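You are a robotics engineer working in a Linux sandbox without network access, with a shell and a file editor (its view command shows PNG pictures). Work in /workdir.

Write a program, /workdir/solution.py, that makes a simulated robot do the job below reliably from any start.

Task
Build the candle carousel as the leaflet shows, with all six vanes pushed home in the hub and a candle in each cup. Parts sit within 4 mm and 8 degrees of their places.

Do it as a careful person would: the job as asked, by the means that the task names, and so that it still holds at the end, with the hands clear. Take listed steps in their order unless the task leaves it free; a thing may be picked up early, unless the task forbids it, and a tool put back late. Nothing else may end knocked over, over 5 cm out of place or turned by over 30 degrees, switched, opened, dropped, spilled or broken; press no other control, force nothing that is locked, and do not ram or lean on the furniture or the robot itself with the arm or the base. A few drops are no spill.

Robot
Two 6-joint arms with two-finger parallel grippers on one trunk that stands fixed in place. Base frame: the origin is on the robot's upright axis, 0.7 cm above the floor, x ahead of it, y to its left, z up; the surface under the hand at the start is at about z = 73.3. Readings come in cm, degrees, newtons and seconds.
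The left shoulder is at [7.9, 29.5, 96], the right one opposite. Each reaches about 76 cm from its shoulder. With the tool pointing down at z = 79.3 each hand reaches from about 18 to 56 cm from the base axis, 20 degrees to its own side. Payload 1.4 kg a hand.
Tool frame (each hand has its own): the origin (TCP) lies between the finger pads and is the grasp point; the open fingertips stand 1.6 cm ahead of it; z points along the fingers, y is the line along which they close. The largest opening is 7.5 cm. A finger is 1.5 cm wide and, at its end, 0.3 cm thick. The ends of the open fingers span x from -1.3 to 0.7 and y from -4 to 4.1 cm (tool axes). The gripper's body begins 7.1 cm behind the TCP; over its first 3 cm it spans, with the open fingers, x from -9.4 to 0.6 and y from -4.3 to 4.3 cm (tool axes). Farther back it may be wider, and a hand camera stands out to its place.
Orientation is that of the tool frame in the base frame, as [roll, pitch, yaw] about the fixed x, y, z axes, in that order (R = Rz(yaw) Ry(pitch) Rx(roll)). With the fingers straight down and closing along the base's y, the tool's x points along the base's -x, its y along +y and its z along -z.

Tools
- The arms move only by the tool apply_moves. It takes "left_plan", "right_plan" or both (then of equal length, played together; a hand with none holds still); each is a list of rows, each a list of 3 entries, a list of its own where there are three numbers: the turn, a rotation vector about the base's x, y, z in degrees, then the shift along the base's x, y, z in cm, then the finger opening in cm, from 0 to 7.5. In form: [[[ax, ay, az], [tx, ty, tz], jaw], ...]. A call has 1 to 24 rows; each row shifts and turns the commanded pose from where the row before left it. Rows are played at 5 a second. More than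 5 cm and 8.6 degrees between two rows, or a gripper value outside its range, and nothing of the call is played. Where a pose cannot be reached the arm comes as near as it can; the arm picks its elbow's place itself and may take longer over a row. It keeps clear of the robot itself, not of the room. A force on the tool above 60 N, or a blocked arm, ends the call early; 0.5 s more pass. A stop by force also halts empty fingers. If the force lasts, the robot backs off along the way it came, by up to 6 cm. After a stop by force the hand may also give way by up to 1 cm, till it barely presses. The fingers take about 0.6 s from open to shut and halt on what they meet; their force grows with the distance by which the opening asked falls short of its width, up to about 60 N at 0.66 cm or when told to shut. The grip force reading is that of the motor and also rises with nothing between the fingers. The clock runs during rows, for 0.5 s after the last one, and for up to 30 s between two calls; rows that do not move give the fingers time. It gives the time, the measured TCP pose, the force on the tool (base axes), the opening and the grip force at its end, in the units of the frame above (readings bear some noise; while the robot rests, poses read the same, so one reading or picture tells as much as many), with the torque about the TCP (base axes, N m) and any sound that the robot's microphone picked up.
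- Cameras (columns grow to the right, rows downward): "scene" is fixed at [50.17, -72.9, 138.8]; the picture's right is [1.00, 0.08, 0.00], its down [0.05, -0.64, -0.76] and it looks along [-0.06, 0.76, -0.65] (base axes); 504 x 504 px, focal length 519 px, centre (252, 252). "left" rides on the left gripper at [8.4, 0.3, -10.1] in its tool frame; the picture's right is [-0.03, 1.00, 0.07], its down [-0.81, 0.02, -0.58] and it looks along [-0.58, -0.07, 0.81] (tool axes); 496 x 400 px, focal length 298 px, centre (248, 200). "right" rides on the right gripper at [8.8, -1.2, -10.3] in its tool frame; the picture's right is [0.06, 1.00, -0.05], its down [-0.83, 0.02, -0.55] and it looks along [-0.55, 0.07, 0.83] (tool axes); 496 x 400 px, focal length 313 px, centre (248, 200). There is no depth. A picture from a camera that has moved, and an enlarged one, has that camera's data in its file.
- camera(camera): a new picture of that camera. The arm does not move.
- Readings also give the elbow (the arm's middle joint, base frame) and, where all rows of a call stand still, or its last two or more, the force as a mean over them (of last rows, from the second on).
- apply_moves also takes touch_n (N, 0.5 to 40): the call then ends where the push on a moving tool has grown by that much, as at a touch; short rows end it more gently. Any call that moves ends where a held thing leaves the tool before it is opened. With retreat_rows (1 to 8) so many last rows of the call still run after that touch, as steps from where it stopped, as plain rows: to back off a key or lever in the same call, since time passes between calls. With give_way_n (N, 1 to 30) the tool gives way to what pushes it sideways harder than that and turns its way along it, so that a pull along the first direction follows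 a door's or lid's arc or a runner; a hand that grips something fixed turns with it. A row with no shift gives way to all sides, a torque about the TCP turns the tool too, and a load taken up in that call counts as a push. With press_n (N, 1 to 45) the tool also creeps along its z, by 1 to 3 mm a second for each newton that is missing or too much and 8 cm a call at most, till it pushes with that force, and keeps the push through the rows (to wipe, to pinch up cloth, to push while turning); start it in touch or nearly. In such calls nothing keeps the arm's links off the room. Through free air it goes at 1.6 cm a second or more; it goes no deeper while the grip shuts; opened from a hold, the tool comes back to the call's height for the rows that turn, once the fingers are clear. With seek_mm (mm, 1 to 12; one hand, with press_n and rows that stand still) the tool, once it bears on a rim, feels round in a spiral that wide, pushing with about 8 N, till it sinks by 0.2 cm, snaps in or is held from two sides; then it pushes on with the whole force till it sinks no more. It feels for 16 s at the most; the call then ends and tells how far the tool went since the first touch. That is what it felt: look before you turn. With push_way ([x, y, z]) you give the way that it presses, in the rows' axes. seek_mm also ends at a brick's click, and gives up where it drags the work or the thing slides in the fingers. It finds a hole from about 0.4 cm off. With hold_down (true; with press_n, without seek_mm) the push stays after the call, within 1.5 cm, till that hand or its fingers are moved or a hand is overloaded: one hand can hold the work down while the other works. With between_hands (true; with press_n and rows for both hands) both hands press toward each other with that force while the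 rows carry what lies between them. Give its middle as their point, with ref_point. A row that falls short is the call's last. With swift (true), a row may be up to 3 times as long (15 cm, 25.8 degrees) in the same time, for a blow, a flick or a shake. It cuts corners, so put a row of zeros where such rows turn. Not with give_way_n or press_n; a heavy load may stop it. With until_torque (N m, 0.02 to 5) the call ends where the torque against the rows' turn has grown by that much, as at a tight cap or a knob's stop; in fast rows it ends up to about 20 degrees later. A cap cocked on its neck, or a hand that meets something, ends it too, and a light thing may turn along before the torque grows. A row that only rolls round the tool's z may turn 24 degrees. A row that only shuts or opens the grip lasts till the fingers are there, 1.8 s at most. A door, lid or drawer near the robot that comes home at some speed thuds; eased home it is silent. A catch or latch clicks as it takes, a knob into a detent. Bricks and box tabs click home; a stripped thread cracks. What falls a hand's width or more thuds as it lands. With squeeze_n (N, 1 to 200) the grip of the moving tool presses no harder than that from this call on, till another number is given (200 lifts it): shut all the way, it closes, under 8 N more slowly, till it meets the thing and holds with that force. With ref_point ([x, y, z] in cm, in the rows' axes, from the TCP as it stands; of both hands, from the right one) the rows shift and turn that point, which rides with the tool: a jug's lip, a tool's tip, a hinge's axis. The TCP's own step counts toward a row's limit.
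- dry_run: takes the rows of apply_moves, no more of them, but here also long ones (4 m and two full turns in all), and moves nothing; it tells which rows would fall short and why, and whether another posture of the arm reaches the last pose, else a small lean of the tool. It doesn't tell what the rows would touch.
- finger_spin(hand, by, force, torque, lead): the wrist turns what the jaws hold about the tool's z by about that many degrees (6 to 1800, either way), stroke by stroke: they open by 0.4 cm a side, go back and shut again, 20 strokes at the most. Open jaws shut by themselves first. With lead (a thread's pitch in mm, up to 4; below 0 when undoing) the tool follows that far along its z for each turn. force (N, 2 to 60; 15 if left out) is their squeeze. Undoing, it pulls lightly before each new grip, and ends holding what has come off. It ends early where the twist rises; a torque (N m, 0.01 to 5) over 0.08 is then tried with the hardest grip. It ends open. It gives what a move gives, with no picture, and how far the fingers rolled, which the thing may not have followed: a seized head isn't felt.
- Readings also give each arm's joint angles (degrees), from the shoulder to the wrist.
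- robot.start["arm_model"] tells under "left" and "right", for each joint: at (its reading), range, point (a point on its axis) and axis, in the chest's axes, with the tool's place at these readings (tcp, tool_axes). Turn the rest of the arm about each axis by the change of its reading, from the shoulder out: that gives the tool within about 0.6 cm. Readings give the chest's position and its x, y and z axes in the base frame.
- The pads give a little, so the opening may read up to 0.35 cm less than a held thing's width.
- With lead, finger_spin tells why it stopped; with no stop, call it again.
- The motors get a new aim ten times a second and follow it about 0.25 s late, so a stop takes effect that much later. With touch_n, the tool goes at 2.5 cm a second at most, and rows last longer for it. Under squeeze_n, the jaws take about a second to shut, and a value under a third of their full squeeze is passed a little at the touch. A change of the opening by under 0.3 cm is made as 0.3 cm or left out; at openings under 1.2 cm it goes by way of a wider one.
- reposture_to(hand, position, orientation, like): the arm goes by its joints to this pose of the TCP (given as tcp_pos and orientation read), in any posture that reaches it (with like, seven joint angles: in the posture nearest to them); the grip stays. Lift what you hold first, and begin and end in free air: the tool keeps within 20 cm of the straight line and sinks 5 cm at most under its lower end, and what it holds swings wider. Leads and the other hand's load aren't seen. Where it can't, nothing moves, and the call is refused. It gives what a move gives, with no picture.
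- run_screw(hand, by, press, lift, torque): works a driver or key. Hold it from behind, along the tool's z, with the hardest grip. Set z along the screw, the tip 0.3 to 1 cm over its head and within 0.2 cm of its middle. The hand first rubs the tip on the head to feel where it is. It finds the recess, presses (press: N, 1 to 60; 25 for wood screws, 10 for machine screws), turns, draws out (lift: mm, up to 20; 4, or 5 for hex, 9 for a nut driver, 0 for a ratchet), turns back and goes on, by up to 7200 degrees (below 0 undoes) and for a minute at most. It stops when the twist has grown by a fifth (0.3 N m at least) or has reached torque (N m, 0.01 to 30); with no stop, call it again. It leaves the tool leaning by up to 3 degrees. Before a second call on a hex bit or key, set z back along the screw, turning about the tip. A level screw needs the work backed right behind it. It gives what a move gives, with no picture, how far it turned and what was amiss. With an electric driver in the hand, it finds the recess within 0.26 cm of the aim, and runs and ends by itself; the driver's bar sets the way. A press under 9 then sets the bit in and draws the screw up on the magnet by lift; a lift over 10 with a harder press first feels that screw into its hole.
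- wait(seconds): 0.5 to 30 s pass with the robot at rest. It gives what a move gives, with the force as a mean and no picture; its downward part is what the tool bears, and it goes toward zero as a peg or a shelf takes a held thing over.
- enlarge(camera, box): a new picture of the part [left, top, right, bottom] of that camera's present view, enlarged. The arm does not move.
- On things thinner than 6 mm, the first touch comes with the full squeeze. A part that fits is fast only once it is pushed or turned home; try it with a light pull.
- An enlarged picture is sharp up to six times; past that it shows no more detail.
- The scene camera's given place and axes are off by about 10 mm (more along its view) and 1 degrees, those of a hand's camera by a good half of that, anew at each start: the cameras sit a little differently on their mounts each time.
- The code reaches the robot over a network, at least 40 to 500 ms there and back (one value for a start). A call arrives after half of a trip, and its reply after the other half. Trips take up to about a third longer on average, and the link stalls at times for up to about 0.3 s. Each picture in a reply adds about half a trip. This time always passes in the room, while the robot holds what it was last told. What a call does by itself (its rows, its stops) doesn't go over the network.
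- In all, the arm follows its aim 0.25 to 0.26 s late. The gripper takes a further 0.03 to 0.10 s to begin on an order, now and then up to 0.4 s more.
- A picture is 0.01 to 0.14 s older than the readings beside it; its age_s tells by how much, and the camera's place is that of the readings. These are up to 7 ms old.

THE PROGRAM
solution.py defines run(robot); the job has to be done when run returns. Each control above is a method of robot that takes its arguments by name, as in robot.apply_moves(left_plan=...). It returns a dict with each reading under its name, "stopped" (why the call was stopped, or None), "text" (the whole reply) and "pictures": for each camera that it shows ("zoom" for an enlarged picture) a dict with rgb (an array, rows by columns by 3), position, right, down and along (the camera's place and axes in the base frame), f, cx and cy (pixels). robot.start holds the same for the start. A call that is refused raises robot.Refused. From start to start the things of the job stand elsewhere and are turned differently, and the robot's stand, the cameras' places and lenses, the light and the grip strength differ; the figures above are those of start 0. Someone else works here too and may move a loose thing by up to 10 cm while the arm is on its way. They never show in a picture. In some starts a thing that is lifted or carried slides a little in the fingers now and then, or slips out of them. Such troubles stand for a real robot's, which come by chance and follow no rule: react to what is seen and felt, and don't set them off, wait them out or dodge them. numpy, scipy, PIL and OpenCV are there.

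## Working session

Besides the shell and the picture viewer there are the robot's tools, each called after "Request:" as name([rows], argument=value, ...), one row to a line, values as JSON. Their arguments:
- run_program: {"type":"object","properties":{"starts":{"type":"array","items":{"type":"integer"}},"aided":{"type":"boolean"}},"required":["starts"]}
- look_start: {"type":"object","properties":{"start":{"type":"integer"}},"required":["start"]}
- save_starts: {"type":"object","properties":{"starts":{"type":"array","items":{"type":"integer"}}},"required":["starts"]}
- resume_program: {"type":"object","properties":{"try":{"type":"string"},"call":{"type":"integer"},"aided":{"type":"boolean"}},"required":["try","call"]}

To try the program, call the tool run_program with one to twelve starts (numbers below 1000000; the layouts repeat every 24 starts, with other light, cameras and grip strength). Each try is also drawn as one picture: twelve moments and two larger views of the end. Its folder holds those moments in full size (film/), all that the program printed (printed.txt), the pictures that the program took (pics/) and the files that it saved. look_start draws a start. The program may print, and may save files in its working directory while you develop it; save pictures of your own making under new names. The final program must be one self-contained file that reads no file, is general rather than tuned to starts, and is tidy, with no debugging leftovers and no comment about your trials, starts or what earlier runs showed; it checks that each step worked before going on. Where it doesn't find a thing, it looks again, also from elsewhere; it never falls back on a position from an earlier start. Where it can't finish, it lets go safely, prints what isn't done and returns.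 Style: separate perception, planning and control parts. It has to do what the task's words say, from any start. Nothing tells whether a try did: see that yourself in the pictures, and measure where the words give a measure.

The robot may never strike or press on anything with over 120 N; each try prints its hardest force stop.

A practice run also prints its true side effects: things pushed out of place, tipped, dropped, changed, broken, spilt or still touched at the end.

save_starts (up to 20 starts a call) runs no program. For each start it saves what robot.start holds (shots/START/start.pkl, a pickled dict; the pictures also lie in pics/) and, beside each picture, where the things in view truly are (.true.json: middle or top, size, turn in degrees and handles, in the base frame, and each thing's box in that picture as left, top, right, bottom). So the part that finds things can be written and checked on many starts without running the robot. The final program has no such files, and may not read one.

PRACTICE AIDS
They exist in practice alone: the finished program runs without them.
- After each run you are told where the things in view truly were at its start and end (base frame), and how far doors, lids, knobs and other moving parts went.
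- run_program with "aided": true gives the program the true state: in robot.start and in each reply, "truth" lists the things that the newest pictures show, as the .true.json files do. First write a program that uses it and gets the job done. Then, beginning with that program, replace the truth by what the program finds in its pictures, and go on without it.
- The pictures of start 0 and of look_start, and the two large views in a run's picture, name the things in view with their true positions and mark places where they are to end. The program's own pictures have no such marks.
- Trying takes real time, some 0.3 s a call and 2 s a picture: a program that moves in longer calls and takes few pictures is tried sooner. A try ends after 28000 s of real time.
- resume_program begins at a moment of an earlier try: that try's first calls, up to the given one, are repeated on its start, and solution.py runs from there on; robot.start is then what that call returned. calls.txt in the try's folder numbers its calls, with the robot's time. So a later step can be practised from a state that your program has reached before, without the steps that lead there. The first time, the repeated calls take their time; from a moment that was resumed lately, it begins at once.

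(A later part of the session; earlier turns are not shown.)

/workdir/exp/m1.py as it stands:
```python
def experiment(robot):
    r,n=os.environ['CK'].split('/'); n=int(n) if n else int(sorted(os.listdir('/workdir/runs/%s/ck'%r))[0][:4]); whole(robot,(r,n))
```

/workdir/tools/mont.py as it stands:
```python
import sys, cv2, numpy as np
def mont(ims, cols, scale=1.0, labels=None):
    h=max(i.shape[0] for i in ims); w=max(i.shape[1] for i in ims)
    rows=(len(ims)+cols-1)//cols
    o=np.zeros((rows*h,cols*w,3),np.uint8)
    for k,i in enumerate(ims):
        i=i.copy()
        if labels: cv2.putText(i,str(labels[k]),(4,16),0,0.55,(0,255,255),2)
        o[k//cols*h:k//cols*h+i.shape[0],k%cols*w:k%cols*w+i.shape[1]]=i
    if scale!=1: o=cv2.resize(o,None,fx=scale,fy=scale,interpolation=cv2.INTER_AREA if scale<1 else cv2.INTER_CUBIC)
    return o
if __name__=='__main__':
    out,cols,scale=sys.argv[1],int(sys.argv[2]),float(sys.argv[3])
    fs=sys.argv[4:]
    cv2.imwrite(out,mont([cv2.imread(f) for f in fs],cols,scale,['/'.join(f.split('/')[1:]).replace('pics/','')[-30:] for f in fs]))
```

```bash
cd /workdir && cat src/i_tasks.py
```

```text
def spins(axis, step):
    return np.array([turn(angle * axis) for angle in range(0, 360, step)])


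# The turns of a part that leave it just as well in its seat.
ROUND = spins(Z, 12)
SYMMETRIES = {"turntable": ROUND, "candle": ROUND, "post": ROUND, "hub": ROUND,
              "bridge": spins(Z, 180), "vane": spins(X, 180)}


@dataclass(eq=False)
class Seat:
    """Where a part belongs, at unit size: its pose on the host, how deep it goes in, the way in
    (in the part's axes), the kind of part that locks it there, and how far it can sway."""
    kind: str
    host: str
    local: np.ndarray
    depth: float
    way: np.ndarray
    lock: str = None
    sway: float = 0.03
    part: Frame = None
    attempts: int = 0  # at starting a part here
    retries: int = 0  # at pressing the started part home
    done: bool = False

    def home(self, world):
        return world.the(self.host).pose @ pose(self.local[:3, :3], world.scale * self.local[:3, 3])

    def direction(self, world):
        return self.home(world)[:3, :3] @ self.way

    def nearest(self, world, place):
        """Of the equally good poses in the seat, the one turned least from the given pose."""
        symmetries = SYMMETRIES[self.kind]
        homes = self.home(world) @ symmetries
        home = homes[length(rotvec(inverse(homes) @ place)).argmin()]
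        return spun_like(home, place) if symmetries is ROUND else home

    def errors(self, world, part):
        """How far a part is short of home, how far beside the way in, and how far askew."""
        error, way = gap(part.pose, self.nearest(world, part.pose)), self.direction(world)
        return np.array([error[:3] @ way, length(np.cross(error[:3], way)), length(error[3:])])

    def engages(self, world, part):
        return np.all(np.abs(self.errors(world, part)) < (min(self.depth, 1.3) - 0.2, 1.2, 15))

    def holds(self, world):
        return np.all(self.errors(world, self.part) < (0.3, 0.3 + 2 * self.sway, 7))

    def judge(self, world):
        """Note whether the part is home; one that yields to no more pressing is left as it is."""
        self.done = self.holds(world) or (self.retries > 4 and self.engages(world, self.part))

    def vacate(self):
        self.part, self.retries, self.done = None, 0, False

    def confine(self, world):
        """Take into the estimate that a part in the seat can only slide along its way in."""
        host, way = world.the(self.host), self.local[:3, :3] @ self.way
        across = np.eye(3) - np.outer(way, way)
        weights = block_diag(across / self.sway, across / 2.5)
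        slopes = weights @ np.c_[np.eye(6), np.r_[-self.local[:3, 3], 0, 0, 0]]
        error = gap(*inverse(host.pose) @ [self.part.pose, self.nearest(world, self.part.pose)])
        world.belief.absorb(self.part, host, slopes.T @ slopes, slopes.T @ weights @ error)


def leaflet():
    """The seats in the order of the leaflet."""
    foot = PLATE_TOP - POST_SHOULDERS[0]
    return [
        Seat("turntable", "base", shift(z=TURNTABLE_REST), PIN_TOP - TURNTABLE_REST, -Z, "bridge"),
        *(Seat("candle", "base", shift(*cup + CUP_FLOOR * Z), CUP_TOP - CUP_FLOOR, -Z)
          for cup in CUPS[[3, 1, 2, 0]]),
        *(Seat("post", "base", shift(x, 0, foot), POST_SHOULDERS[0], -Z, "bridge")
          for x in (POST_SPACING, -POST_SPACING)),
        Seat("bridge", "base", shift(z=foot + POST_SHOULDERS[1]), 5.5, -Z, "hub", 0.4),
        Seat("hub", "turntable", shift(z=SHAFT_TOP - HUB_BORE), HUB_BORE, -Z, "vane"),
        *(Seat("vane", "hub", side @ shift(HUB_FLAT - TENON, 0, HUB_THICKNESS / 2), TENON, -X)
          for side in spins(Z, 60)),
    ]


@dataclass(eq=False)
class Hold:
    """A way to pinch a part: the spot, the width there, how far the fingertips may reach past it,
    and the tool's least, best and greatest tilt. Unless `facing` turns it, the tool comes from
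    above and closes along y. A hold with `sides` of its own is not fit for seating the part."""
    spot: tuple
    width: float
    depths: tuple
    tilts: tuple
    cost: float = 0.0
    facing: np.ndarray = None
    sides: np.ndarray = None

    def grasps(self, kind, scale, plays=(2.2,)):
        least, best, most = self.tilts
        sides = SYMMETRIES[kind] if self.sides is None else self.sides
        spots = sides @ pose(self.facing, scale * np.array(self.spot))
        for depth, tilt in itertools.product(self.depths, range(least, most + 1, 5)):
            pinch = np.array([0.1 - 0.36 * depth, 0, 1.68 - 0.93 * depth])
            local = spots @ pointing(0, 0, tilt) @ shift(*-pinch)
            cost = (self.cost + min(((tilt - best) / 30)**2, abs(tilt - best) / 30)
                    + 4 * (max(self.depths) - depth))
            for play in plays:
                narrowness = 2 * (2.2 / play - 1)
                yield Grasp(self, local, pinch, scale * self.width, play, cost + narrowness)


@dataclass(eq=False)
class Grasp:
    """The tool's pose in a part's frame (a stack of poses until one is chosen), the pinched point
    of the tool, the width there, and by how much more the fingers are open before."""
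    hold: Hold
    local: np.ndarray
    pinch: np.ndarray
    width: float
    play: float
    cost: float

    @property
    def opening(self):
        return min(self.width + self.play, 7.5)


def as_held(arm, part):
    """An arm's grasp, with the part where it is now seen in the fingers."""
    return replace(arm.grasp, local=inverse(part.local))


LOW = (0.2, 0.45, 0.9)
HOLDS = {
    "turntable": [Hold((0, 0, 15), 0.56, (1.2,), (-10, 20, 90)),
                  Hold((0, 0, 9), 1.44, (1.2,), (-110, 20, 110), 1)],
    "candle": [Hold((0, 0, 3.3), 1.74, (0.6, 1.2), (-60, 20, 70)),
               Hold((0, 0, 4.2), 1.74, (0.7,), (-70, 20, 70), 1.5),
               Hold((0, 0, 1), 1.74, (0.6,), (90, 180, 270), sides=ROUND)],
    "post": [Hold((0, 0, 13), 1.64, (0.6, 1.2), (-10, 20, 90)),
             Hold((0, 0, 8), 1.6, (0.6, 1.2), (-100, 20, 100), 2)],
    "bridge": [*(Hold((x, 0, 0.55), 2.49, LOW[:2], (-10, 20, 45), cost)
                 for x, cost in ((0, 0), (-3.5, 1), (3.5, 2))),
               *(Hold((x, -0.4, 0.55), 1.15, (1.2,), (-20, 10, 40), 0, rot(90 * X) @ rot(yaw * Z))
                 for x in (-3.3, 3.3) for yaw in (0, 180))],
    "hub": [Hold((0, 0, 3.83), 1.56, (0.7,), (-100, 20, 100)),
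            Hold((0, 0, 1.13), 5, (1.2,), (-180, 180, 180), 1, rot(30 * Z), spins(Z, 60))],
    "vane": [Hold((9.4, 0, 0), 0.12, (1.2,), (5, 15, 25), 0, rot(117 * X) @ rot(90 * Y)),
             *(Hold((0.6, 0, 0), 1.05, LOW[:2], (-25, 10, 45), 4, rot(yaw * Z), spins(X, 15))
               for yaw in (0, 180)),
             *(Hold((x, 0, 0), 1.25, LOW, tilts, cost, rot(yaw * Z), spins(X, 15))
               for x, yaw, tilts, cost in (
                   (2.3, 180, (-25, 5, 60), 0), (1.8, 180, (-25, 5, 45), 0.4),
                   (2.75, 180, (-25, 0, 60), 1), (3.2, 180, (-25, 0, 60), 5),
                   (2.3, 0, (10, 15, 60), 0.5), (1.8, 0, (-10, 15, 60), 0.8),
                   (2.75, 0, (30, 30, 60), 1)))],
}
# The mounted hub is steadied by two of its flats, between the vanes and near their plane.
STEADYING = Hold(1.05 * level(210) + 1.58 * Z, 5, (0.3,), (65, 65, 65),
                 facing=rot(30 * Z), sides=spins(Z, 60))
STROKES = (-14, 76)  # how far that hand can turn it in one go, backward and forward
RELAY_COST, STAGING_COST, DRAGGING_COST, CLEARING_COST = 4.0, 7.0, 16.0, 30.0


def staleness(world, tools):
    """A cost for tool poses like those that were already tried in vain for the present step."""
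    cost = np.zeros(len(tools))
    for tried in world.tried:
        change = inverse(tried) @ tools
        cost += 2 * np.exp(-(length(change[:, :3, 3]) / 4)**2 - (length(rotvec(change)) / 25)**2)
    return cost


def overhead(tools):
    """The direction nearest to straight up that lies between the fingers."""
    return unit(Z - tools[..., 2, 1:2] * tools[..., :3, 1])


def from_rests(world, tools, opening):
    """How far the fingertips keep from the rests that stand up from the board."""
    balls = hand_balls(round(opening, 1))
    tips = balls[balls[:, 2] > -1.5]
    return (world.from_board(apply(tools, tips[:, :3]) + 0.5 * Z) - tips[:, 3]).min(1)


def plan_pick(space, part, grasp):
    """The cost of picking a part up with one of a stack of grasps, and the best of them."""
    world, arm, tools = space.world, space.arm, part.pose @ grasp.local
    cost = 12 * tools[:, 2, 1]**2 + arm.awkwardness(arm.joints_for(shift(z=5) @ tools)) / 4
    cost = np.where(cost < 5, cost + staleness(world, tools), np.inf)
    cost -= 15 * np.minimum(world.from_board(apply(tools, hand_balls(0)[:20, :3])).min(1), 0)
    closing = [from_rests(world, tools, opening)
               for opening in np.linspace(grasp.opening, grasp.width, 3)]
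    cost += (5 + 8 * len(world.tried)) * np.maximum(0.5 - closing[0], 0)
    cost += 80 * np.maximum(0.15 - np.min(closing, 0), 0)
    if part.kind == "vane":
        cost += 8 * (grasp.local[:, 1, 1] * grasp.local[:, 2, 1])**2  # across the stem's corners
    strain = np.zeros(len(tools))
    for height in (0, 2.5, 5, 9):
        usable, above = np.isfinite(cost + strain), tools.copy()
        above[:, :3, 3] += height * overhead(tools)
        there = space.strain(above[usable], -0.2) / (1 + height / 5)
        strain[usable] = np.maximum(strain[usable], there)
    cost += strain
    return cost.min(), replace(grasp, local=grasp.local[cost.argmin()])


def plan_drag(world, arm, vane):
    """The cost of sliding a vane under the shut fingers to where it is easier to take, and of
    taking it there; how the fingers are set on it; and the slide."""
    space, wide = (Space(world, arm, opening, None, [vane]) for opening in (0.3, 4.5))
    cloud = world.points(vane, SHAPES["vane"].cloud)
    grasps = [grasp for hold in HOLDS["vane"] if hold.spot[0] == 2.3
              for grasp in replace(hold, depths=LOW[:1], tilts=(15, 15, 15)).grasps(
                  "vane", world.scale, (3.2,))]
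    tools = np.array([pointing(spot, arm.bearing(spot) + yaw, tilt) @ shift(*-FINGERTIP)
                      for spot in world.points(vane, (2.5 * X, 5 * X)) - 0.2 * Z
                      for yaw, tilt in block(range(-90, 91, 30), (5, 20, 35))])

    def leeway(slide):
        return min(world.from_board(cloud + slide + 0.3 * Z).min(),
                   space.tree.query(cloud + slide)[0].min() - 0.5, 0.1)

    def taking(slide):
        slid = Frame("vane", None, shift(*slide) @ vane.pose)
        return min(plan_pick(wide, slid, grasp)[0] for grasp in grasps)

    setting, best = space.strain(tools, 0.2) + 4 * staleness(world, tools), (np.inf, pose(), None)
    for slide in np.vstack([far * level(np.arange(0, 360, 20)) for far in (3, 5)]):
        if all(leeway(share * slide) > leeway(0) - 0.08 for share in np.linspace(0.1, 1, 8)):
            cost = setting + space.strain(shift(*slide) @ tools, 0.2)
            cost = cost / 4 + max(taking(0.7 * slide), taking(slide)) + length(slide) / 3
            if cost.min() < best[0]:
                best = cost.min(), tools[cost.argmin()], slide
    return best[0], Grasp(None, inverse(vane.pose) @ best[1], FINGERTIP, 0.3, 0, 0), best[2]


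def plan_home(world, arm, part, grasp, seat):
    """The cost of seating a part from above with a grasp, and the part's best pose in the seat."""
    space = Space(world, arm, grasp.width + 1.2, None, [part])
    homes = seat.home(world) @ SYMMETRIES[part.kind]
    tools, cost = homes @ grasp.local, np.zeros(len(homes))
    least = 0.2 if part.parent is arm.tool else 0.6
    for stage in (shift(z=seat.depth + 1.5) @ tools, tools, tools @ shift(z=-4)):
        usable = np.isfinite(cost)
        cost[usable] = np.maximum(cost[usable], 1.5 * space.strain(stage[usable], least))
    return cost.min(), homes[(cost + staleness(world, tools)).argmin()]


@dataclass
class Station:
    """Tool poses for pushing a vane in: where its hand waits, and where the other holds the hub;
    and the heading of the socket between them."""
    standby: np.ndarray
    steady: np.ndarray
    facing: float


def plan_station(world, arm, grasp):
    """The cost of pushing a vane home with a grasp, and the station at which both arms' joints
    give least under that push."""
    holder, centre = world.other(arm), world.the("hub").pose[:3, 3]
    steadying = next(STEADYING.grasps("hub", world.scale)).local[0 if arm.outward < 0 else -1]
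    socket = world.scale * np.array([HUB_FLAT, 0, HUB_THICKNESS / 2])
    best = np.inf, None
    for facing, twin in itertools.product(arm.outward * np.arange(90, 166, 5), SYMMETRIES["vane"]):
        hub = pose(rot(facing * Z), centre)
        pushing, steady = hub @ shift(*socket) @ twin @ grasp.local, hub @ steadying
        standby, cost = shift(*4 * level(facing) + 5 * Z) @ pushing, 0.0
        for each, tool in ((arm, pushing), (arm, standby), (holder, steady)):
            q = each.joints_for(tool)
            give = deflection(each, q, apply(inverse(tool) @ hub, socket), 40 * level(facing))
            cost += each.awkwardness(q) / 2 + (np.abs(give).max() / 20)**4
        approaches = [turn(holder.outward * angle * Z, centre) @ steady @ shift(z=-5)
                      for angle in STROKES]
        cost += holder.awkwardness(holder.joints_for(np.array(approaches))).max() / 2
        cost += 0.3 * (pushing[2, 0] < 0)
        if cost < best[0]:
            best = cost, Station(standby, steady, facing)
    return best


def plan_stroke(world, holder, station, seats):
    """The grasp on the hub and the turn toward the station that bring one of the seats round to
    it, or else nearer; and that seat, if any."""
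    hub, grasp = world.the("hub"), next(STEADYING.grasps("hub", world.scale))
    strokes = []
    for local in grasp.local:
        angle = wrap(heading(station.steady[:3, 1]) - heading((hub.pose @ local)[:3, 1]))
        if STROKES[0] < -holder.outward * angle < STROKES[1]:
            come = [seat for seat in seats
                    if abs(wrap(heading(-seat.direction(world)) + angle - station.facing)) < 20]
            strokes.append((replace(grasp, local=local), angle, next(iter(come), None)))
    return min(strokes, key=lambda stroke: abs(stroke[1]) if stroke[2] else 360 - abs(stroke[1]))


def plan_meeting(world, giver, part, given, grasp, margin):
    """Where one hand, holding a part as `given`, can pass it to the other with a margin between
    them: the giver's posture and the taker's grasp, or None."""
    taker, height = world.other(giver), world.board.pose[2, 3]
    sides = grasp.local[::len(grasp.local) // 10 + 1]
    own, other = giver.hand(given.opening), taker.hand(grasp.opening)
    sides = sides[spacing(apply(given.local, own[:, :3]), own[:, 3],
                          apply(sides, other[:, :3]), other[:, 3]) > margin]
    if not len(sides):
        return None
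    places = np.array([shift(*at) for at in block((28, 36, 44), range(-24, 25, 12), (13, 22, 32))])
    tools = np.vstack(places[:, None] @ [
        pointing(height * Z, -giver.outward * yaw, tilt) @ turn(spin * Z)
        for yaw, tilt, spin in block(range(0, 121, 30), (15, 35, 55, 80), range(0, 360, 20))])
    q = giver.joints_for(tools)
    tools, q = tools[giver.room(q) > 10], q[giver.room(q) > 10]
    p, back = (taker.joints_for(tools[:, None] @ inverse(given.local) @ sides @ shift(z=-step))
               for step in (0, 5))
    cost = giver.awkwardness(q) + travel(q - giver.q) / 40 + (tools[:, 2, 3] - height) / 15
    cost = (cost + staleness(world, tools))[:, None] + travel(p - taker.q) / 40
    cost += np.maximum(taker.awkwardness(p), taker.awkwardness(back))
    order = np.argsort(cost.ravel())[:min(np.isfinite(cost).sum(), 1500)]
    i, k = np.unravel_index(order, cost.shape)
    apart = np.flatnonzero(spacing(*giver.guard(q[i]), *taker.guard(p[i, k])) > 3.5)
    spaces = (Space(world, giver, given.opening, None),
              Space(world, taker, grasp.opening, None, [part]))
    for n in apart[:300]:
        postures = q[i[n], None], np.array([p[i[n], k[n]], back[i[n], k[n]]])
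        if all(space.clearance(some).min() > 2 for space, some in zip(spaces, postures)):
            return q[i[n]], replace(grasp, local=sides[k[n]])
    return None


@dataclass
class Fetch:
    """Which hand takes which part how, and the grasps with which the other is to take it over.
    A staged part is only put down: where the other hand reaches it, or out of the way.
    With a slide, it is only dragged that far."""
    cost: float
    part: Frame
    arm: Arm
    grasp: Grasp
    relay: Grasp = None
    staged: bool = False
    slide: np.ndarray = None


def cheapest(options):
    """The best plan. Each option yields ever higher bounds on its cost, and at last its plan."""
    queue = [(next(option), n, option) for n, option in enumerate(options)]
    heapq.heapify(queue)
    while queue and np.isfinite(queue[0][0]):
        _, n, option = queue[0]
        outcome = next(option)
        if not np.isscalar(outcome):
            return outcome
        heapq.heapreplace(queue, (outcome, n, option))
    return None


def plan_fetch(world, parts, seat):
    """The cheapest way to get one of the parts into a hand that can seat it, or None."""
    vanes = seat.kind == "vane"
    spaces = cache(lambda arm, opening: Space(world, arm, opening, None))
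    picks = cache(lambda arm, part, grasp: plan_pick(spaces(arm, grasp.opening), part, grasp))
    urgency = cache(lambda part: vanes * overhang(world, part.pose[:3, 3]))

    def seating(arm, part, grasp):
        if vanes:
            return plan_station(world, arm, grasp)[0]
        return plan_home(world, arm, part, grasp, seat)[0]

    @cache
    def taking_over(arm, grasp):
        return seating(arm, parts[0], replace(grasp, local=grasp.local[0]))

    def option(part, arm, grasp, relay):
        held = part.parent is arm.tool
        cost = grasp.cost + (RELAY_COST + relay.cost if relay else 0) - urgency(part)
        yield cost
        if relay:
            cost += taking_over(world.other(arm), relay)
            yield cost
        if not held:
            more, grasp = picks(arm, part, grasp)
            cost += more
            yield cost
        if not relay:
            cost += seating(arm, part, grasp)
        elif not plan_meeting(world, arm, part, grasp, relay, 1.0):
            yield cost + 3
            cost += 3 if plan_meeting(world, arm, part, grasp, relay, 0.3) else np.inf
        yield cost
        yield Fetch(cost, part, arm, grasp, relay)

    def moving(part, arm, grasp, cost):
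        # A post is put down lying, which takes a grasp from its side.
        cost += grasp.cost + 10 * (part.kind == "post") * abs(grasp.local[0, 2, 2])
        yield cost
        more, grasp = picks(arm, part, grasp)
        yield cost + more
        yield Fetch(cost + more, part, arm, grasp, staged=True)

    def staging(part, arm, grasp):
        cost = STAGING_COST * (2 if vanes else 1) - urgency(part)
        yield cost
        yield from moving(part, arm, grasp,
                          cost + min(taking_over(world.other(arm), relay) for relay in relays))

    def dragging(part, arm):
        cost = DRAGGING_COST * (1 + world.drags) + RELAY_COST - urgency(part)
        yield cost
        more, grasp, slide = plan_drag(world, arm, part)
        yield cost + more
        yield Fetch(cost + more, part, arm, grasp, slide=slide)

    starts = [(part, arm, as_held(arm, part))
              for part in parts for arm in world.arms if part.parent is arm.tool]
    starts = starts or [start for part in parts for start in pickings(world, part)]
    relays = [grasp for hold in HOLDS[seat.kind] if hold.sides is None and not seat.part
              for grasp in hold.grasps(seat.kind, world.scale) if grasp.cost < 3]
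    options = [option(part, arm, grasp, relay) for part, arm, grasp in starts
               for relay in relays + [None] * (grasp.hold.sides is None)]
    options += [staging(part, arm, grasp) for part, arm, grasp in starts
                if part.parent is world.board
                and (vanes or remoteness(world.other(arm), world.middle(part)) > 3)]
    options += [dragging(part, arm) for part in parts for arm in world.arms
                if vanes and part.parent is world.board]
    for part, other in itertools.product(parts, world.loose()):
        apart = length((world.middle(part) - world.middle(other))[:2])
        if part.parent is world.board and other not in parts and apart < 10:
            options += [moving(*start, CLEARING_COST + apart) for start in pickings(world, other)]
    return cheapest(options)


def pickings(world, part):
    """All ways for either arm to take hold of a part that lies about."""
    return [(part, arm, grasp) for hold in HOLDS[part.kind]
            for grasp in hold.grasps(part.kind, world.scale, (2.2, 1.3, 0.7)) for arm in world.arms]


def remoteness(arm, points):
    """By how much points on the board lie beyond an arm's easy reach."""
    return np.maximum(length((points - arm.kinematics.shoulder)[..., :2]) - 52, 0)


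def overhang(world, points):
    """How much mounted vanes will hinder a hand at points on the board."""
    return 2.5 * np.maximum(25 - length((points - world.base.pose[:3, 3])[..., :2]), 0)


def plan_rest(world, arm, part):
    """A tool pose that sets a held part on a free place of the board, where it is easily taken."""
    space, shape = Space(world, arm, arm.opening + 1.5, None), SHAPES[part.kind]
    spots = apply(world.board.pose, block(range(-32, 33, 3), (-14, -10, -6, -2), (0.1,)))
    later = overhang(world, spots) if part.kind == "vane" else remoteness(world.other(arm), spots)
    unfit = np.maximum(shape.radius + 3 - space.tree.query(spots)[0], 0)
    unfit += (remoteness(arm, spots) + later) / 2
    twins = SYMMETRIES[part.kind][::len(SYMMETRIES[part.kind]) // 8 + 1]
    attitudes = [(turn((lean + 90 * (part.kind == "post")) * Y) @ twin, abs(lean) / 5)
                 for lean in (0, -25, -45, 90) for twin in twins]
    # Failing those, the part is let go just as the hand holds it when pointing down.
    attitudes += [(pointing(0, 0, tilt) @ part.local, 12) for tilt in (0, 15, 30, 45)]
    tools, costs = [], []
    for yaw, (attitude, cost) in itertools.product(spins(Z, 30), attitudes):
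        tool = yaw @ attitude @ inverse(part.local)
        middle, corners = (apply(yaw @ attitude, world.scale * points)
                           for points in (shape.middle, shape.corners))
        foot = np.r_[middle[:2], min(corners[:, 2].min(), apply(tool, FINGERTIP)[2] - 0.3)]
        for n in np.argsort(unfit)[:10]:
            tools.append(shift(*spots[n] - foot) @ tool)
            costs.append(cost * (1 + (middle[2] - foot[2]) / 10) + unfit[n])
    costs += space.strain(np.array(tools), 0.3)
    if not np.isfinite(costs.min()):
        raise Trouble(f"there is no place to put the {part.kind} down")
    return tools[costs.argmin()]
```

```bash
cd /workdir && cat tools/lg.sh; cat exp/drag.py; sed -n 1,200p runs/041_start739/log.txt | awk '$1>=70 && $1<=116' | cut -c1-220; ls runs/041_start739
```

```text
#!/bin/bash
# usage: lg.sh run from to [regex-exclude]   compact log between call numbers
awk -v a=$2 -v b=$3 '$1>=a && $1<=b' /workdir/runs/$1/log.txt | sed -E 's/^([0-9]+) [0-9]+s +/\1 /; s/ base \[[^]]*\] F.*//; s/ +/ /g; s/\[ /[/g; s/ \]/]/g; s/ err \[.*//' | grep -vE "${4:-^$}" | cut -c1-170
def experiment(robot):
    j=begin(robot); j.wake(); j.survey(); w=j.world; R=w.arms[1]
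    for at in [w.middle(v) for v in w.loose('vane') if w.middle(v)[2]<w.board.pose[2,3]+1.1][:4]:
        v=min(w.loose('vane'),key=lambda v:length(w.middle(v)-at)); p0=v.pose
        cost,touch,slide=plan_drag(w,R,v); log('DRAG',at,cost,slide,touch.local[:3,3])
        if slide is None: continue
        try: j.drag(R,v,touch,slide)
        except Trouble as t: log('TROUBLE',t); j.take_stock(False)
        v=min(w.loose('vane'),key=lambda v:length(w.middle(v)-at-slide/2)); log('DRAGGED',slide,w.middle(v)-at,gap(p0,v.pose)[3:]); w.tried=[]
70 114s    glide right 1 [ 39.12 -19.73  95.84] q [  9.   7. 104.  57.  31. -65.] err [-0.04 -0.05 -0.09  0.05  0.43 -0.03]
70 115s DRAG [ 56.54 -30.93  76.45] 3.222994879855369 [-2.82 -1.03  0.  ] [ 4.95 -0.23  1.46]
74 124s    glide right 1 [ 56.02 -30.51  83.22] q [-3. 62. 45. 77. -6. 84.] err [ 0.02  0.06  0.37 -0.22 -0.19  0.15]
75 125s     see right vane True q0.92 n211 s11 [-1.09  0.31  0.46  0.3  -0.06 -0.01]
77 128s    glide right 1 [ 54.88 -30.77  78.91] q [-4. 60. 58. 66. -6. 84.] err [-0.08 -0.53 -0.2   0.39 -0.08 -0.04]
78 129s     see right vane True q0.90 n193 s10 [ 0.17 -0.2   0.13  0.1  -0.05 -0.13]
79 130s    steer 1 True 1.4->0.6 [-0.09  0.04  0.42  0.47  0.48 -0.12]
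81 134s    glide right 1 [ 55.31 -30.84  78.57] q [-4. 61. 58. 64. -6. 84.] err [ 0.03  0.87  0.05 -0.04 -0.07  0.  ]
81 134s   * tool grasping [ 0.32  0.11  0.83 -0.01 -1.    0.13] base [0.   0.05] F [-0.1, -0.2, 0.2] [-2.7, -0.7, 2.1]
92 186s    glide right 1 [ 52.61 -31.17  83.03] q [-4. 51. 65. 67. -5. 83.] err [-0.04 -0.5   0.18 -0.16 -0.1  -0.  ]
93 188s    grip 5 5.0 0.1
94 188s     see right vane True q0.97 n212 s7 [ 2.47 -0.88 -0.47  0.07 -0.21 -0.52]
94 188s DRAGGED [-2.82 -1.03  0.  ] [-1.32 -0.26 -0.29] [0.49 0.28 0.03]
94 189s DRAG [ 37.05 -32.57  76.47] 3.0870706402840873 [ 0.52 -2.95  0.  ] [ 2.34 -0.33  1.44]
96 193s    glide right 2 [ 33.67 -32.7   82.9 ] q [ -5.  16. 122.  40.  -1.  -3.] err [ 0.04  0.29  0.07  0.1  -0.13 -0.09]
97 194s     see right vane True q0.93 n154 s9 [-0.29 -0.62  0.07  0.33  0.08 -0.2 ]
99 196s    glide right 1 [ 32.91 -32.9   78.74] q [ -5.  22. 126.  31.  -2.  -3.] err [-0.04 -0.7  -0.27  0.32  0.1  -0.09]
100 197s     see right vane True q0.93 n60 s5 [ 0.09  0.08 -0.05  0.67  0.23  0.11]
101 198s    steer 1 True 1.2->0.6 [-0.05  0.    0.5   0.26  0.66 -0.08]
103 203s    glide right 1 [ 33.16 -32.89  78.35] q [ -5.  23. 125.  31.  -1.  -3.] err [ 0.02  0.94  0.59 -1.66  0.1  -0.03]
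103 203s   * tool grasping [ 0.04  0.03  0.68 -0.09  0.09  0.09] base [0.01 0.05] F [0.3, -0.2, 0.3] [0.0, 0.3, 8.2]
114 238s    glide right 1 [ 33.6  -36.04  83.04] q [-10.  17. 120.  41.  -2.  -8.] err [-0.14  0.18  0.17 -0.08  0.   -0.01]
115 239s    grip 5 4.96 0.1
116 240s     see right vane True q0.95 n206 s8 [ 2.97 -0.75 -0.7   0.48 -5.6  -0.46]
116 240s DRAGGED [ 0.52 -2.95  0.  ] [-0.93 -0.17 -0.34] [-4.33  1.36 -3.03]
116 241s DRAG [ 32.63 -12.57  76.39] 3.730303389180185 [-4.7   1.71  0.  ] [ 4.89 -0.24  1.46]
calls.txt
ck
film
film.png
log.txt
o
pics
printed.txt
solution.py
```

```bash
cd /workdir && sed -n 80,95p runs/041_start739/calls.txt | cut -c1-400; cat tools/mock.py; cat tools/mocks.sh
```

```text
80 122.7 s dry_run
81 124.6 s apply_moves
82 124.9 s dry_run
83 127.5 s apply_moves
84 127.8 s dry_run
85 130.4 s apply_moves
86 130.7 s dry_run
87 133.3 s apply_moves
88 133.6 s dry_run
89 136.3 s apply_moves
90 138.9 s apply_moves
91 139.2 s dry_run
92 141.9 s apply_moves
93 143.5 s apply_moves
94 143.8 s enlarge
95 144.7 s dry_run
# offline smoke test: perfect kinematic robot, perception always "sees" the estimate. usage: mock.py build/sol.py
import sys,types,os,numpy as np
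d='/tmp/mock/'+os.environ.get('CK','x/').split('/')[0]; os.makedirs(d,exist_ok=True); os.chdir(d)
m=types.ModuleType('sol'); sys.modules['sol']=m; f=sys.argv[1]
exec(compile(open(f).read(),f,'exec'),m.__dict__)
class Mock:
    class Refused(Exception): pass
    rows=0; pics=0; T={}
    def dry_run(s,**k): return {'text':'every row is in reach'}
    def camera(s,**k): return {'truth':[{'name':'x'}]}
    def apply_moves(s,**k):
        j=m.G.job; r={'text':'','stopped':None}; Mock.rows+=len(k.get('left_plan') or k['right_plan'])+4
        for a in j.world.arms:
            q,o=a.q,a.opening; sv=j.servos[a]
            if a.side+'_plan' in k:
                T=s.T.get(a.side,a.kinematics.forward(a.q+sv.slack))
                c=a.kinematics.solve(sv.sent)-sv.slack-a.flex/m.FLEX; q=c; o=k[a.side+'_plan'][-1][2]
                if o==0: o=m.G.width.get(a,1)
            r[a.side+'_joint angles']=np.insert(q*a.SIGNS[a.side]+(0,0,0,0,90,0),2,0); r[a.side+'_grip_width']=o; r[a.side+'_ft_force']=[0,0,0]; r[a.side+'_grasp_force']=0
        return r
def snap(*a,**k): Mock.pics+=1; return 1
m.Eyes.snap=snap; m.Eyes.match=lambda *a,**k: True; m.Eyes.discover=lambda *a,**k: []; m.Eyes.panorama=snap; m.Eyes.find_turns=lambda *a: None; m.Eyes.regain=lambda *a,**k: True
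m.G.mock=Mock; m.devrun(Mock()); print('rows',Mock.rows,'pics',Mock.pics)
#!/bin/bash
# usage: mocks.sh run/ [run/call ...]  : whole job on the kinematic mock from checkpoints
cd /workdir; cat src/*.py tools/dev.py exp/m1.py > build/mock.py
export OMP_NUM_THREADS=1 OPENBLAS_NUM_THREADS=1
printf '%s\n' "$@" | xargs -P2 -I{} bash -c 'CK={} timeout 280 python tools/mock.py /workdir/build/mock.py 2>&1 | sort | uniq -c | tr -s " \n" " " | cut -c1-400 | sed "s#^#{}#"; echo' | grep .
```

```bash
cd /workdir && ls runs/041_start739/pics | head -60; ls runs/041_start739/o | tail -30; cat tools/ov.sh; cat tools/pic2.py
```

```text
000_left.json
000_left.png
000_right.json
000_right.png
000_scene.json
000_scene.png
003_zoom.json
003_zoom.png
007_zoom.json
007_zoom.png
011_zoom.json
011_zoom.png
014_zoom.json
014_zoom.png
018_zoom.json
018_zoom.png
021_zoom.json
021_zoom.png
022_zoom.json
022_zoom.png
023_zoom.json
023_zoom.png
024_zoom.json
024_zoom.png
026_zoom.json
026_zoom.png
027_zoom.json
027_zoom.png
028_zoom.json
028_zoom.png
029_zoom.json
029_zoom.png
031_zoom.json
031_zoom.png
032_zoom.json
032_zoom.png
033_zoom.json
033_zoom.png
034_zoom.json
034_zoom.png
036_zoom.json
036_zoom.png
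037_zoom.json
037_zoom.png
038_zoom.json
038_zoom.png
039_zoom.json
039_zoom.png
040_zoom.json
040_zoom.png
041_zoom.json
041_zoom.png
042_zoom.json
042_zoom.png
043_zoom.json
043_zoom.png
044_zoom.json
044_zoom.png
051_zoom.json
051_zoom.png
0022_scene.jpg
0023_scene.jpg
0043_left.jpg
0046_left.jpg
0049_left.jpg
0052_left.jpg
0059_right.jpg
0062_right.jpg
0065_right.jpg
0068_right.jpg
0075_right.jpg
0078_right.jpg
0094_right.jpg
0097_right.jpg
0100_right.jpg
0116_right.jpg
0119_right.jpg
0122_right.jpg
0137_right.jpg
#!/bin/bash
# usage: ov.sh run cols scale call... -> /tmp/m.png
r=$1; c=$2; s=$3; shift 3; fs=""; for n in "$@"; do fs="$fs $(ls /workdir/runs/$r/o/$(printf %04d $n)_*.jpg | head -1)"; done
python /workdir/tools/mont.py /tmp/m.png $c $s $fs
import sys,glob,cv2,numpy as np
run,cols,sc=sys.argv[1],int(sys.argv[2]),float(sys.argv[3]); ns=sys.argv[4:]
W,H=int(496*sc),int(400*sc); rows=-(-len(ns)//cols); im=np.zeros((rows*H,cols*W,3),np.uint8)
for i,n in enumerate(ns):
    t=cv2.resize(cv2.imread(glob.glob('/workdir/runs/%s/pics/%s_*.png'%(run,n))[0]),(W,H),interpolation=cv2.INTER_AREA); cv2.putText(t,str(n),(2,14),0,0.5,(0,255,255),2)
    im[i//cols*H:i//cols*H+H,i%cols*W:i%cols*W+W]=t
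cv2.imwrite('/tmp/m.png',im)
```

```bash
cd /workdir && tools/ov.sh 041_start739 3 0.9 75 78 94 97 100 116 119 122 137
```

```text
(no output)
```

View /tmp/m.png

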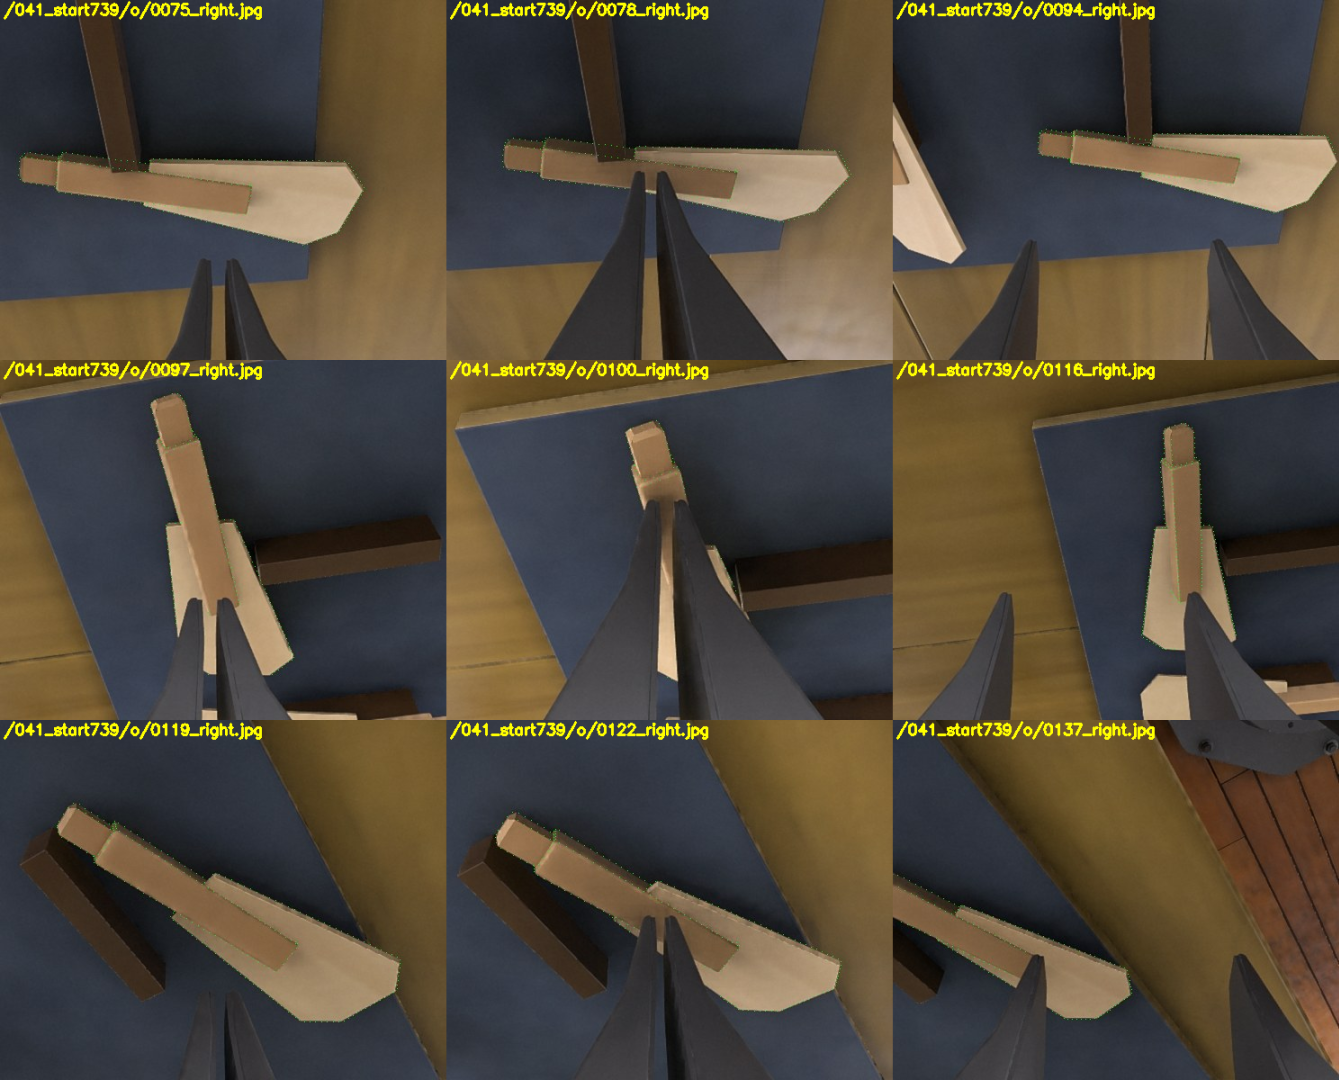

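```bash
cd /workdir && cat src/i_plan.py; cat src/c_kit.py | sed -n 1,132p
```

```text
# ----------------------------------------------------------------------------------------
# Planning: clearances, routes, viewpoints and grasps.
# ----------------------------------------------------------------------------------------

MAST_RADIUS = 6.0


class Trouble(Exception):
    """A step did not work out."""


class NoWay(Trouble):
    """A move was not made, as something is in its way."""


class Space:
    """What one arm, with whatever it holds, has to keep clear of.

    `beside` is the other arm's posture, or None if that arm will make way."""

    def __init__(self, world, arm, opening, beside, without=()):
        self.world, self.arm, self.opening = world, arm, opening
        held, other = world.held_by(arm), world.other(arm)
        clouds = [world.points(part, SHAPES[part.kind].cloud) for part in world.parts
                  if part is not held and part not in without]
        self.guard = None if beside is None else other.guard(beside)
        if beside is not None:
            centres, radii = other.balls(beside, other.opening)
            clouds += [centres + np.outer(radii, way) for way in unit(block(*[(-1, 0, 1)] * 3))]
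        self.tree = cKDTree(np.vstack(clouds))
        self.load = np.zeros((0, 3))
        if held and held not in without:
            self.load = apply(held.local, world.scale * thinned(SHAPES[held.kind].cloud, 0.8))

    def clearance(self, q):
        """Three gaps for each posture: to things, to the table's level and to the other arm."""
        world = self.world
        centres, radii = self.arm.balls(q, self.opening)
        centres = np.concatenate([centres, apply(self.arm.tool_at(q), self.load)], -2)
        radii = np.r_[radii, np.zeros(len(self.load))]
        heights = apply(inverse(world.board.pose), centres)[..., 2] - radii
        gaps = world.from_board(centres) + 0.45 * (radii < 1)  # fingers may all but touch it
        gaps = np.minimum(gaps, length(centres[..., :2]) - MAST_RADIUS)
        for which, reach in ((radii < 1.5, 3.5), (radii >= 1.5, 8)):
            gaps[:, which] = np.minimum(gaps[:, which],
                                        self.tree.query(centres[:, which], 1, 0.03, 2, reach)[0])
        things = ((gaps - radii) * np.where(radii < 1.5, 1, 0.7)).min(1)
        things = np.minimum(things, self.arm.from_trunk(q))
        apart = spacing(*self.arm.guard(q), *self.guard) if self.guard else np.full(len(q), 9.0)
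        return np.minimum(np.c_[things, heights.min(1) / 3.5, apart / 2], 2.3)

    def strain(self, tools, least=0.5):
        """A cost for each tool pose: infinite where it is out of reach or touches something."""
        q = self.arm.joints_for(tools)
        cost, gaps = self.arm.awkwardness(q), np.zeros((len(q), 3))
        lowest = apply(tools, [(-9, 0, -7), self.arm.camera.local[:3, 3]])[..., 2].min(1)
        hopeful = np.isfinite(cost) & (lowest > self.world.board.pose[2, 3])
        if hopeful.any():
            gaps[hopeful] = self.clearance(q[hopeful])
        gaps = np.minimum(gaps[:, 0], gaps[:, 2] + 0.3)
        near, close, grazing = (np.maximum(bound - gaps, 0) for bound in (1.3, 0.5, 0.2))
        cost += 4 * near**2 + 20 * close + 150 * grazing
        return np.where(hopeful & (gaps > least), cost, np.inf)

    def _waypoints(self, start, goal):
        kinematics, nodes = self.arm.kinematics, [start, goal]
        for share, up, back in itertools.product((0, 1, 0.3, 0.7), (0, 3, 7, 12, 19, 27, 36),
                                                 (0, 4, 10, 18, 28)):
            q = start + share * (goal - start)
            detour = shift(*up * Z - back * level(q[0]))
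            nodes.append(kinematics.solve(detour @ kinematics.forward(q)))
        for yaw, up in itertools.product(range(0, 360, 60), (1, 12)):
            nodes.append(kinematics.solve(shift(*up * Z + 2 * level(yaw))
                                          @ kinematics.forward(start)))
        low, high = kinematics.limits.T
        return np.vstack([nodes[:2], np.clip(nodes[2:], low + (4, 4, 20, 4, 4, 4), high - 4)])

    def route(self, goal, margin=2.0):
        """Postures that lead from the present one to the goal, away from all things."""
        if self.arm.room(goal) < 0:
            raise Trouble(f"the {self.arm.side} arm does not reach")
        nodes = self._waypoints(self.arm.q, goal)
        ends = self.clearance(nodes[:2])

        def passable(q):
            ramp = ends - 0.15 * abs(ends) - 0.25 + 0.1 * travel(q[:, None] - nodes[:2])[..., None]
            return np.all(self.clearance(q) > np.minimum(ramp.min(1), margin), 1)

        usable = passable(nodes) | (np.arange(len(nodes)) < 2)
        cost = (travel(nodes[:, None] - nodes) + 2) * np.outer(usable, usable)
        checked = set()
        for _ in range(600):
            before = dijkstra(cost, indices=1, return_predecessors=True)[1]
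            if before[0] < 0:
                break
            way = [0]
            while way[-1] != 1:
                way.append(before[way[-1]])
            for a, b in set(zip(way, way[1:])) - checked:
                checked.add((a, b))
                legs = (np.linspace(*nodes[[a, b]], int(cost[a, b] / step) + 3) for step in (6, 1))
                if not all(passable(leg[1:-1]).all() for leg in legs):
                    cost[[a, b]] *= 1.03
                    cost[:, [a, b]] *= 1.03
                    cost[a, b] = cost[b, a] = 0
            if cost[way[:-1], way[1:]].all():
                return nodes[way[1:]]
        if margin > 0.25:
            return self.route(goal, margin / 2.2)
        raise NoWay(f"the {self.arm.side} arm finds no free way")


def travel(change):
    """Roughly how far the hand moves when the joints change by so much."""
    change = np.asarray(change)
    return length(np.concatenate([change[..., [0, 4, 5]] * (0.8, 0.35, 0.2),
                                  np.cumsum(change[..., 1:4], -1) * 0.45], -1))


def viewpoint(world, arm, target, aside, elevation, distance, spots=(), screens=()):
    """A free posture from which the hand's camera sees the target about as asked, if possible
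    with none of the screens before any of the spots; or None."""
    changes = block((0, -15, 15, -35, 35), (0, -10, 10, -22, 22), (0, -5, 5, 11, 18))
    tools, eye = [], arm.camera.local[:3, 3]
    for yaw, down, far in changes + (arm.bearing(target) + aside, elevation, distance):
        sight = pointing(target, yaw, 90 - down)[:3, 2]
        tools.append(pointing(target - far * sight, yaw, 66 - down) @ shift(*-eye))
    tools, space = np.array(tools), Space(world, arm, 7.5, world.other(arm).q)
    q = arm.joints_for(tools)
    cost = space.strain(tools, 2.0) + length(changes / (15, 10, 5))
    cost += np.maximum(8 - spacing(*arm.guard(q), *space.guard), 0) / 2
    for spot in spots:
        cost += 2 * np.any([world.screens(frame, spot, apply(tools, eye)) for frame in screens], 0)
    return q[cost.argmin()] if np.isfinite(cost.min()) else None


def parked(arm):
    return arm.kinematics.solve(pointing((26, 55 * arm.outward, 106), 50 * arm.outward, 25))


def crowded(world, arm, q):
    """Whether the other arm stands in the way of any of some postures."""
    other = world.other(arm)
    return (np.any(spacing(*arm.guard(q), *other.guard(other.q)) < 4)
            or np.any(spacing(*arm.balls(q, 7.5), *other.balls(other.q, other.opening)) < 3))


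# The kit at unit size. Every part's z is up as it is built in; a vane's x runs from its tenon.
PLATE_TOP, PIN_TOP, CUP_TOP, CUP_FLOOR = 1.72, 3.3, 3.07, 1.97
CUPS = block((-5.01, 5.01), (-5.98, 5.98), (0,))
POST_SPACING = 6.935
POST_SHOULDERS, POST_TOP = (1.26, 14.75), 16.05
TURNTABLE_REST, SHAFT_TOP = 2.04, 18.66
BRIDGE_THICKNESS = 1.15
HUB_FLAT, HUB_THICKNESS, HUB_BORE = 2.5, 2.26, 2.11
TENON = 1.225
BOARD_THICKNESS, TABLE_EDGE = 0.85, -28.0


def board_shape():
    """The board with its post holder and vane rests, the table, and room for the leaflet."""
    shape = Shape(1.5).faceted(block((-40.44, 40.44), (-17.8, 12.05), (-BOARD_THICKNESS, 0)), PLAIN)
    shape.step = 0.6
    shape.faceted(block((-36.59, -27.92), (5.26, 8.34), (0, 1.55)), BROWN, creases=False)
    for at in block((17.13, 31.1), (-11.49, -2.83, 5.82), (0,)):
        shape.faceted(at + block((-2.8, 2.8), (-0.41, 0.41), (0, 1.37)), BROWN, creases=False)
    table = block((-150, 150), (-150, 150), (-20, -BOARD_THICKNESS))
    leaflet = np.vstack([block((-31, 24), (18, 45), (4,)), block((-31, 24), (28,), (26,))])
    return shape.solid(table).solid(leaflet)


def base_shape():
    shape = Shape(1.0).turned([(9.61, 0), (9.61, 1.5), (9.4, PLATE_TOP)], BROWN)
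    shape.step = 0.3
    shape.turned([(0.29, PLATE_TOP), (0.29, 3.15), (0.15, PIN_TOP)], PLAIN)
    for cup in CUPS:
        shape.turned([(1.74, 1.92), (1.74, 1.97), (1.138, 1.97), (1.138, CUP_TOP)], BRASS, cup, [3])
        shape.hole(cup + (CUP_TOP - 0.08) * Z, 0.882)
    for x in (-POST_SPACING, POST_SPACING):
        shape.hole((x, 0, PLATE_TOP - 0.07), 0.44)
    return shape


def turntable_shape():
    shape = Shape(0.3).turned([(4.445, 0), (4.445, 1.51)], WHITE, creases=[1])
    shape.turned([(0.72, 1.51), (0.72, 10.4), (0.28, 10.79)], WOOD)
    shape.turned([(0.282, 10.79), (0.282, 18.5), (0.14, SHAFT_TOP)], BRASS)
    for angle in (90, 210, 330):
        shape.turned([(1.095, 2.18), (0.03, 6.44)], GREEN, 2.987 * level(angle))
    return shape


def candle_shape():
    return Shape(0.15).turned([(0.77, 0), (0.87, 0.1), (0.87, 4.79), (0.42, 5.25)], WAX)


def post_shape():
    low, high = POST_SHOULDERS
    shape = Shape(0.25).turned(
        [(0.82, low), (0.82, 2.41), (0.605, 2.78), (0.79, 3.25), (0.615, 3.61), (0.806, 7.93),
         (0.65, 12.41), (0.81, 12.95), (0.64, 13.4), (0.82, 13.9), (0.82, high)], RED)
    shape.step = 0.15
    shape.turned([(0.32, 0), (0.44, 0.12), (0.44, low)], WOOD)
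    return shape.turned([(0.44, high), (0.44, POST_TOP - 0.12), (0.32, POST_TOP)], WOOD)


def bridge_shape():
    shape = Shape().faceted(block((-8.28, 8.28), (-1.245, 1.245), (0, BRIDGE_THICKNESS)), GREEN)
    for x in (-POST_SPACING, POST_SPACING):
        shape.hole((x, 0, BRIDGE_THICKNESS - 0.08), 0.453)
    return shape.hole((0, 0, BRIDGE_THICKNESS - 0.13), 0.341)


def hub_shape():
    ring = level(np.arange(30, 360, 60)) * HUB_FLAT / np.cos(np.pi / 6)
    shape = Shape(0.15).faceted(np.vstack([ring, ring + HUB_THICKNESS * Z]), RED)
    shape.turned([(0.683, HUB_THICKNESS), (0.683, 3.43), (0.783, 3.83), (0.24, 4.66)], WOOD)
    socket = block((HUB_FLAT - 0.08,), (-0.427, 0.427), (-0.295, 0.295))[[0, 1, 3, 2, 0]]
    for angle in range(0, 360, 60):
        shape.mark((socket + HUB_THICKNESS / 2 * Z) @ rot(angle * Z).T, level(angle))
    return shape


def vane_shape():
    shape = Shape(0.2).faceted(np.vstack([block((0,), (-0.32, 0.32), (-0.2, 0.2)), block(
        (0.12, TENON), (-0.42, 0.42), (-0.295, 0.295))]), WOOD)
    shape.faceted(block((TENON, 7.51), (-0.53, 0.53), (-0.46, 0.46)), WOOD)
    blade = np.vstack([block((x,), (-w, w), (-0.06, 0.06))
                       for x, w in ((4.08, 1.08), (10.275, 2.135), (11.24, 1.165))])
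    return shape.faceted(blade @ rot(27 * X).T, WOOD, creases=False)


SHAPES = {"board": board_shape(), "base": base_shape(), "turntable": turntable_shape(),
          "candle": candle_shape(), "post": post_shape(), "bridge": bridge_shape(),
          "hub": hub_shape(), "vane": vane_shape()}


# A finger in the tool's frame: for each z, the x of its back edge and the y of its two faces.
FINGER = np.array([(-6.1, -7.7, 0.36, 2.38), (-5.0, -6.63, 0.31, 2.35), (-1.0, -3.06, 0.12, 0.74),
                   (1.55, -0.58, 0.0, 0.31), (1.68, -0.4, 0.0, 0.25)])
FINGER_FRONT, FINGERTIP = 0.61, 1.68 * Z


def finger_edges(opening, side):
    """A finger's inner back, inner front and outer front edges, from the root to the tip."""
    z, back, inner, outer = FINGER.T
    front = np.full(len(z), FINGER_FRONT)
    return [np.c_[x, side * (y + opening / 2), z]
            for x, y in ((back, inner), (0.49 - 0.025 * z, inner), (front, outer))]


@lru_cache(64)
def hand_shape(opening):
    shape = Shape(0.2).solid(block((-9.4, 0.9), (-6, 6), (-17, -5.9)))
    for side in (1, -1):
        back, front, outer = finger_edges(opening, side)
        for rows in (slice(0, 3), slice(2, 5)):
            shape.solid(np.vstack([back[rows], front[rows], outer[rows]]))
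        shape.mark(back, -side * Y, side * Y - X, paint=GREY)
        shape.mark(outer, X, side * Y - X, paint=GREY).mark(front[1:3], X, -side * Y)
        shape.mark(np.array([back[-1], front[-1], outer[-1]]), X, Z, paint=GREY)
    return shape


@lru_cache(64)
def hand_balls(opening):
    """Balls (centre and radius) that stand for the gripper when clearances are checked."""
    balls = []
    for side, z in itertools.product((1, -1), (1.6, 1.1, 0.5, -0.2, -1, -2, -3, -4, -5)):
        back, inner, outer = (np.interp(z, FINGER[:, 0], column) for column in FINGER.T[1:])
        radius = (outer - inner) / 2
        count = int((FINGER_FRONT - back) / (0.4 + radius)) + 2
        balls += [(x, side * (opening / 2 + inner + radius), z, radius)
                  for x in np.linspace(back + radius, FINGER_FRONT - radius, count)]
    balls += [(*at, 1.7) for at in block((-8, -5.6, -3.2, -0.8), (-3.3, -1.1, 1.1, 3.3), (-7.9,))]
    balls += [(-4.4, 0, z, 3.8) for z in (-11, -14, -17)]
    return np.array(balls)
```

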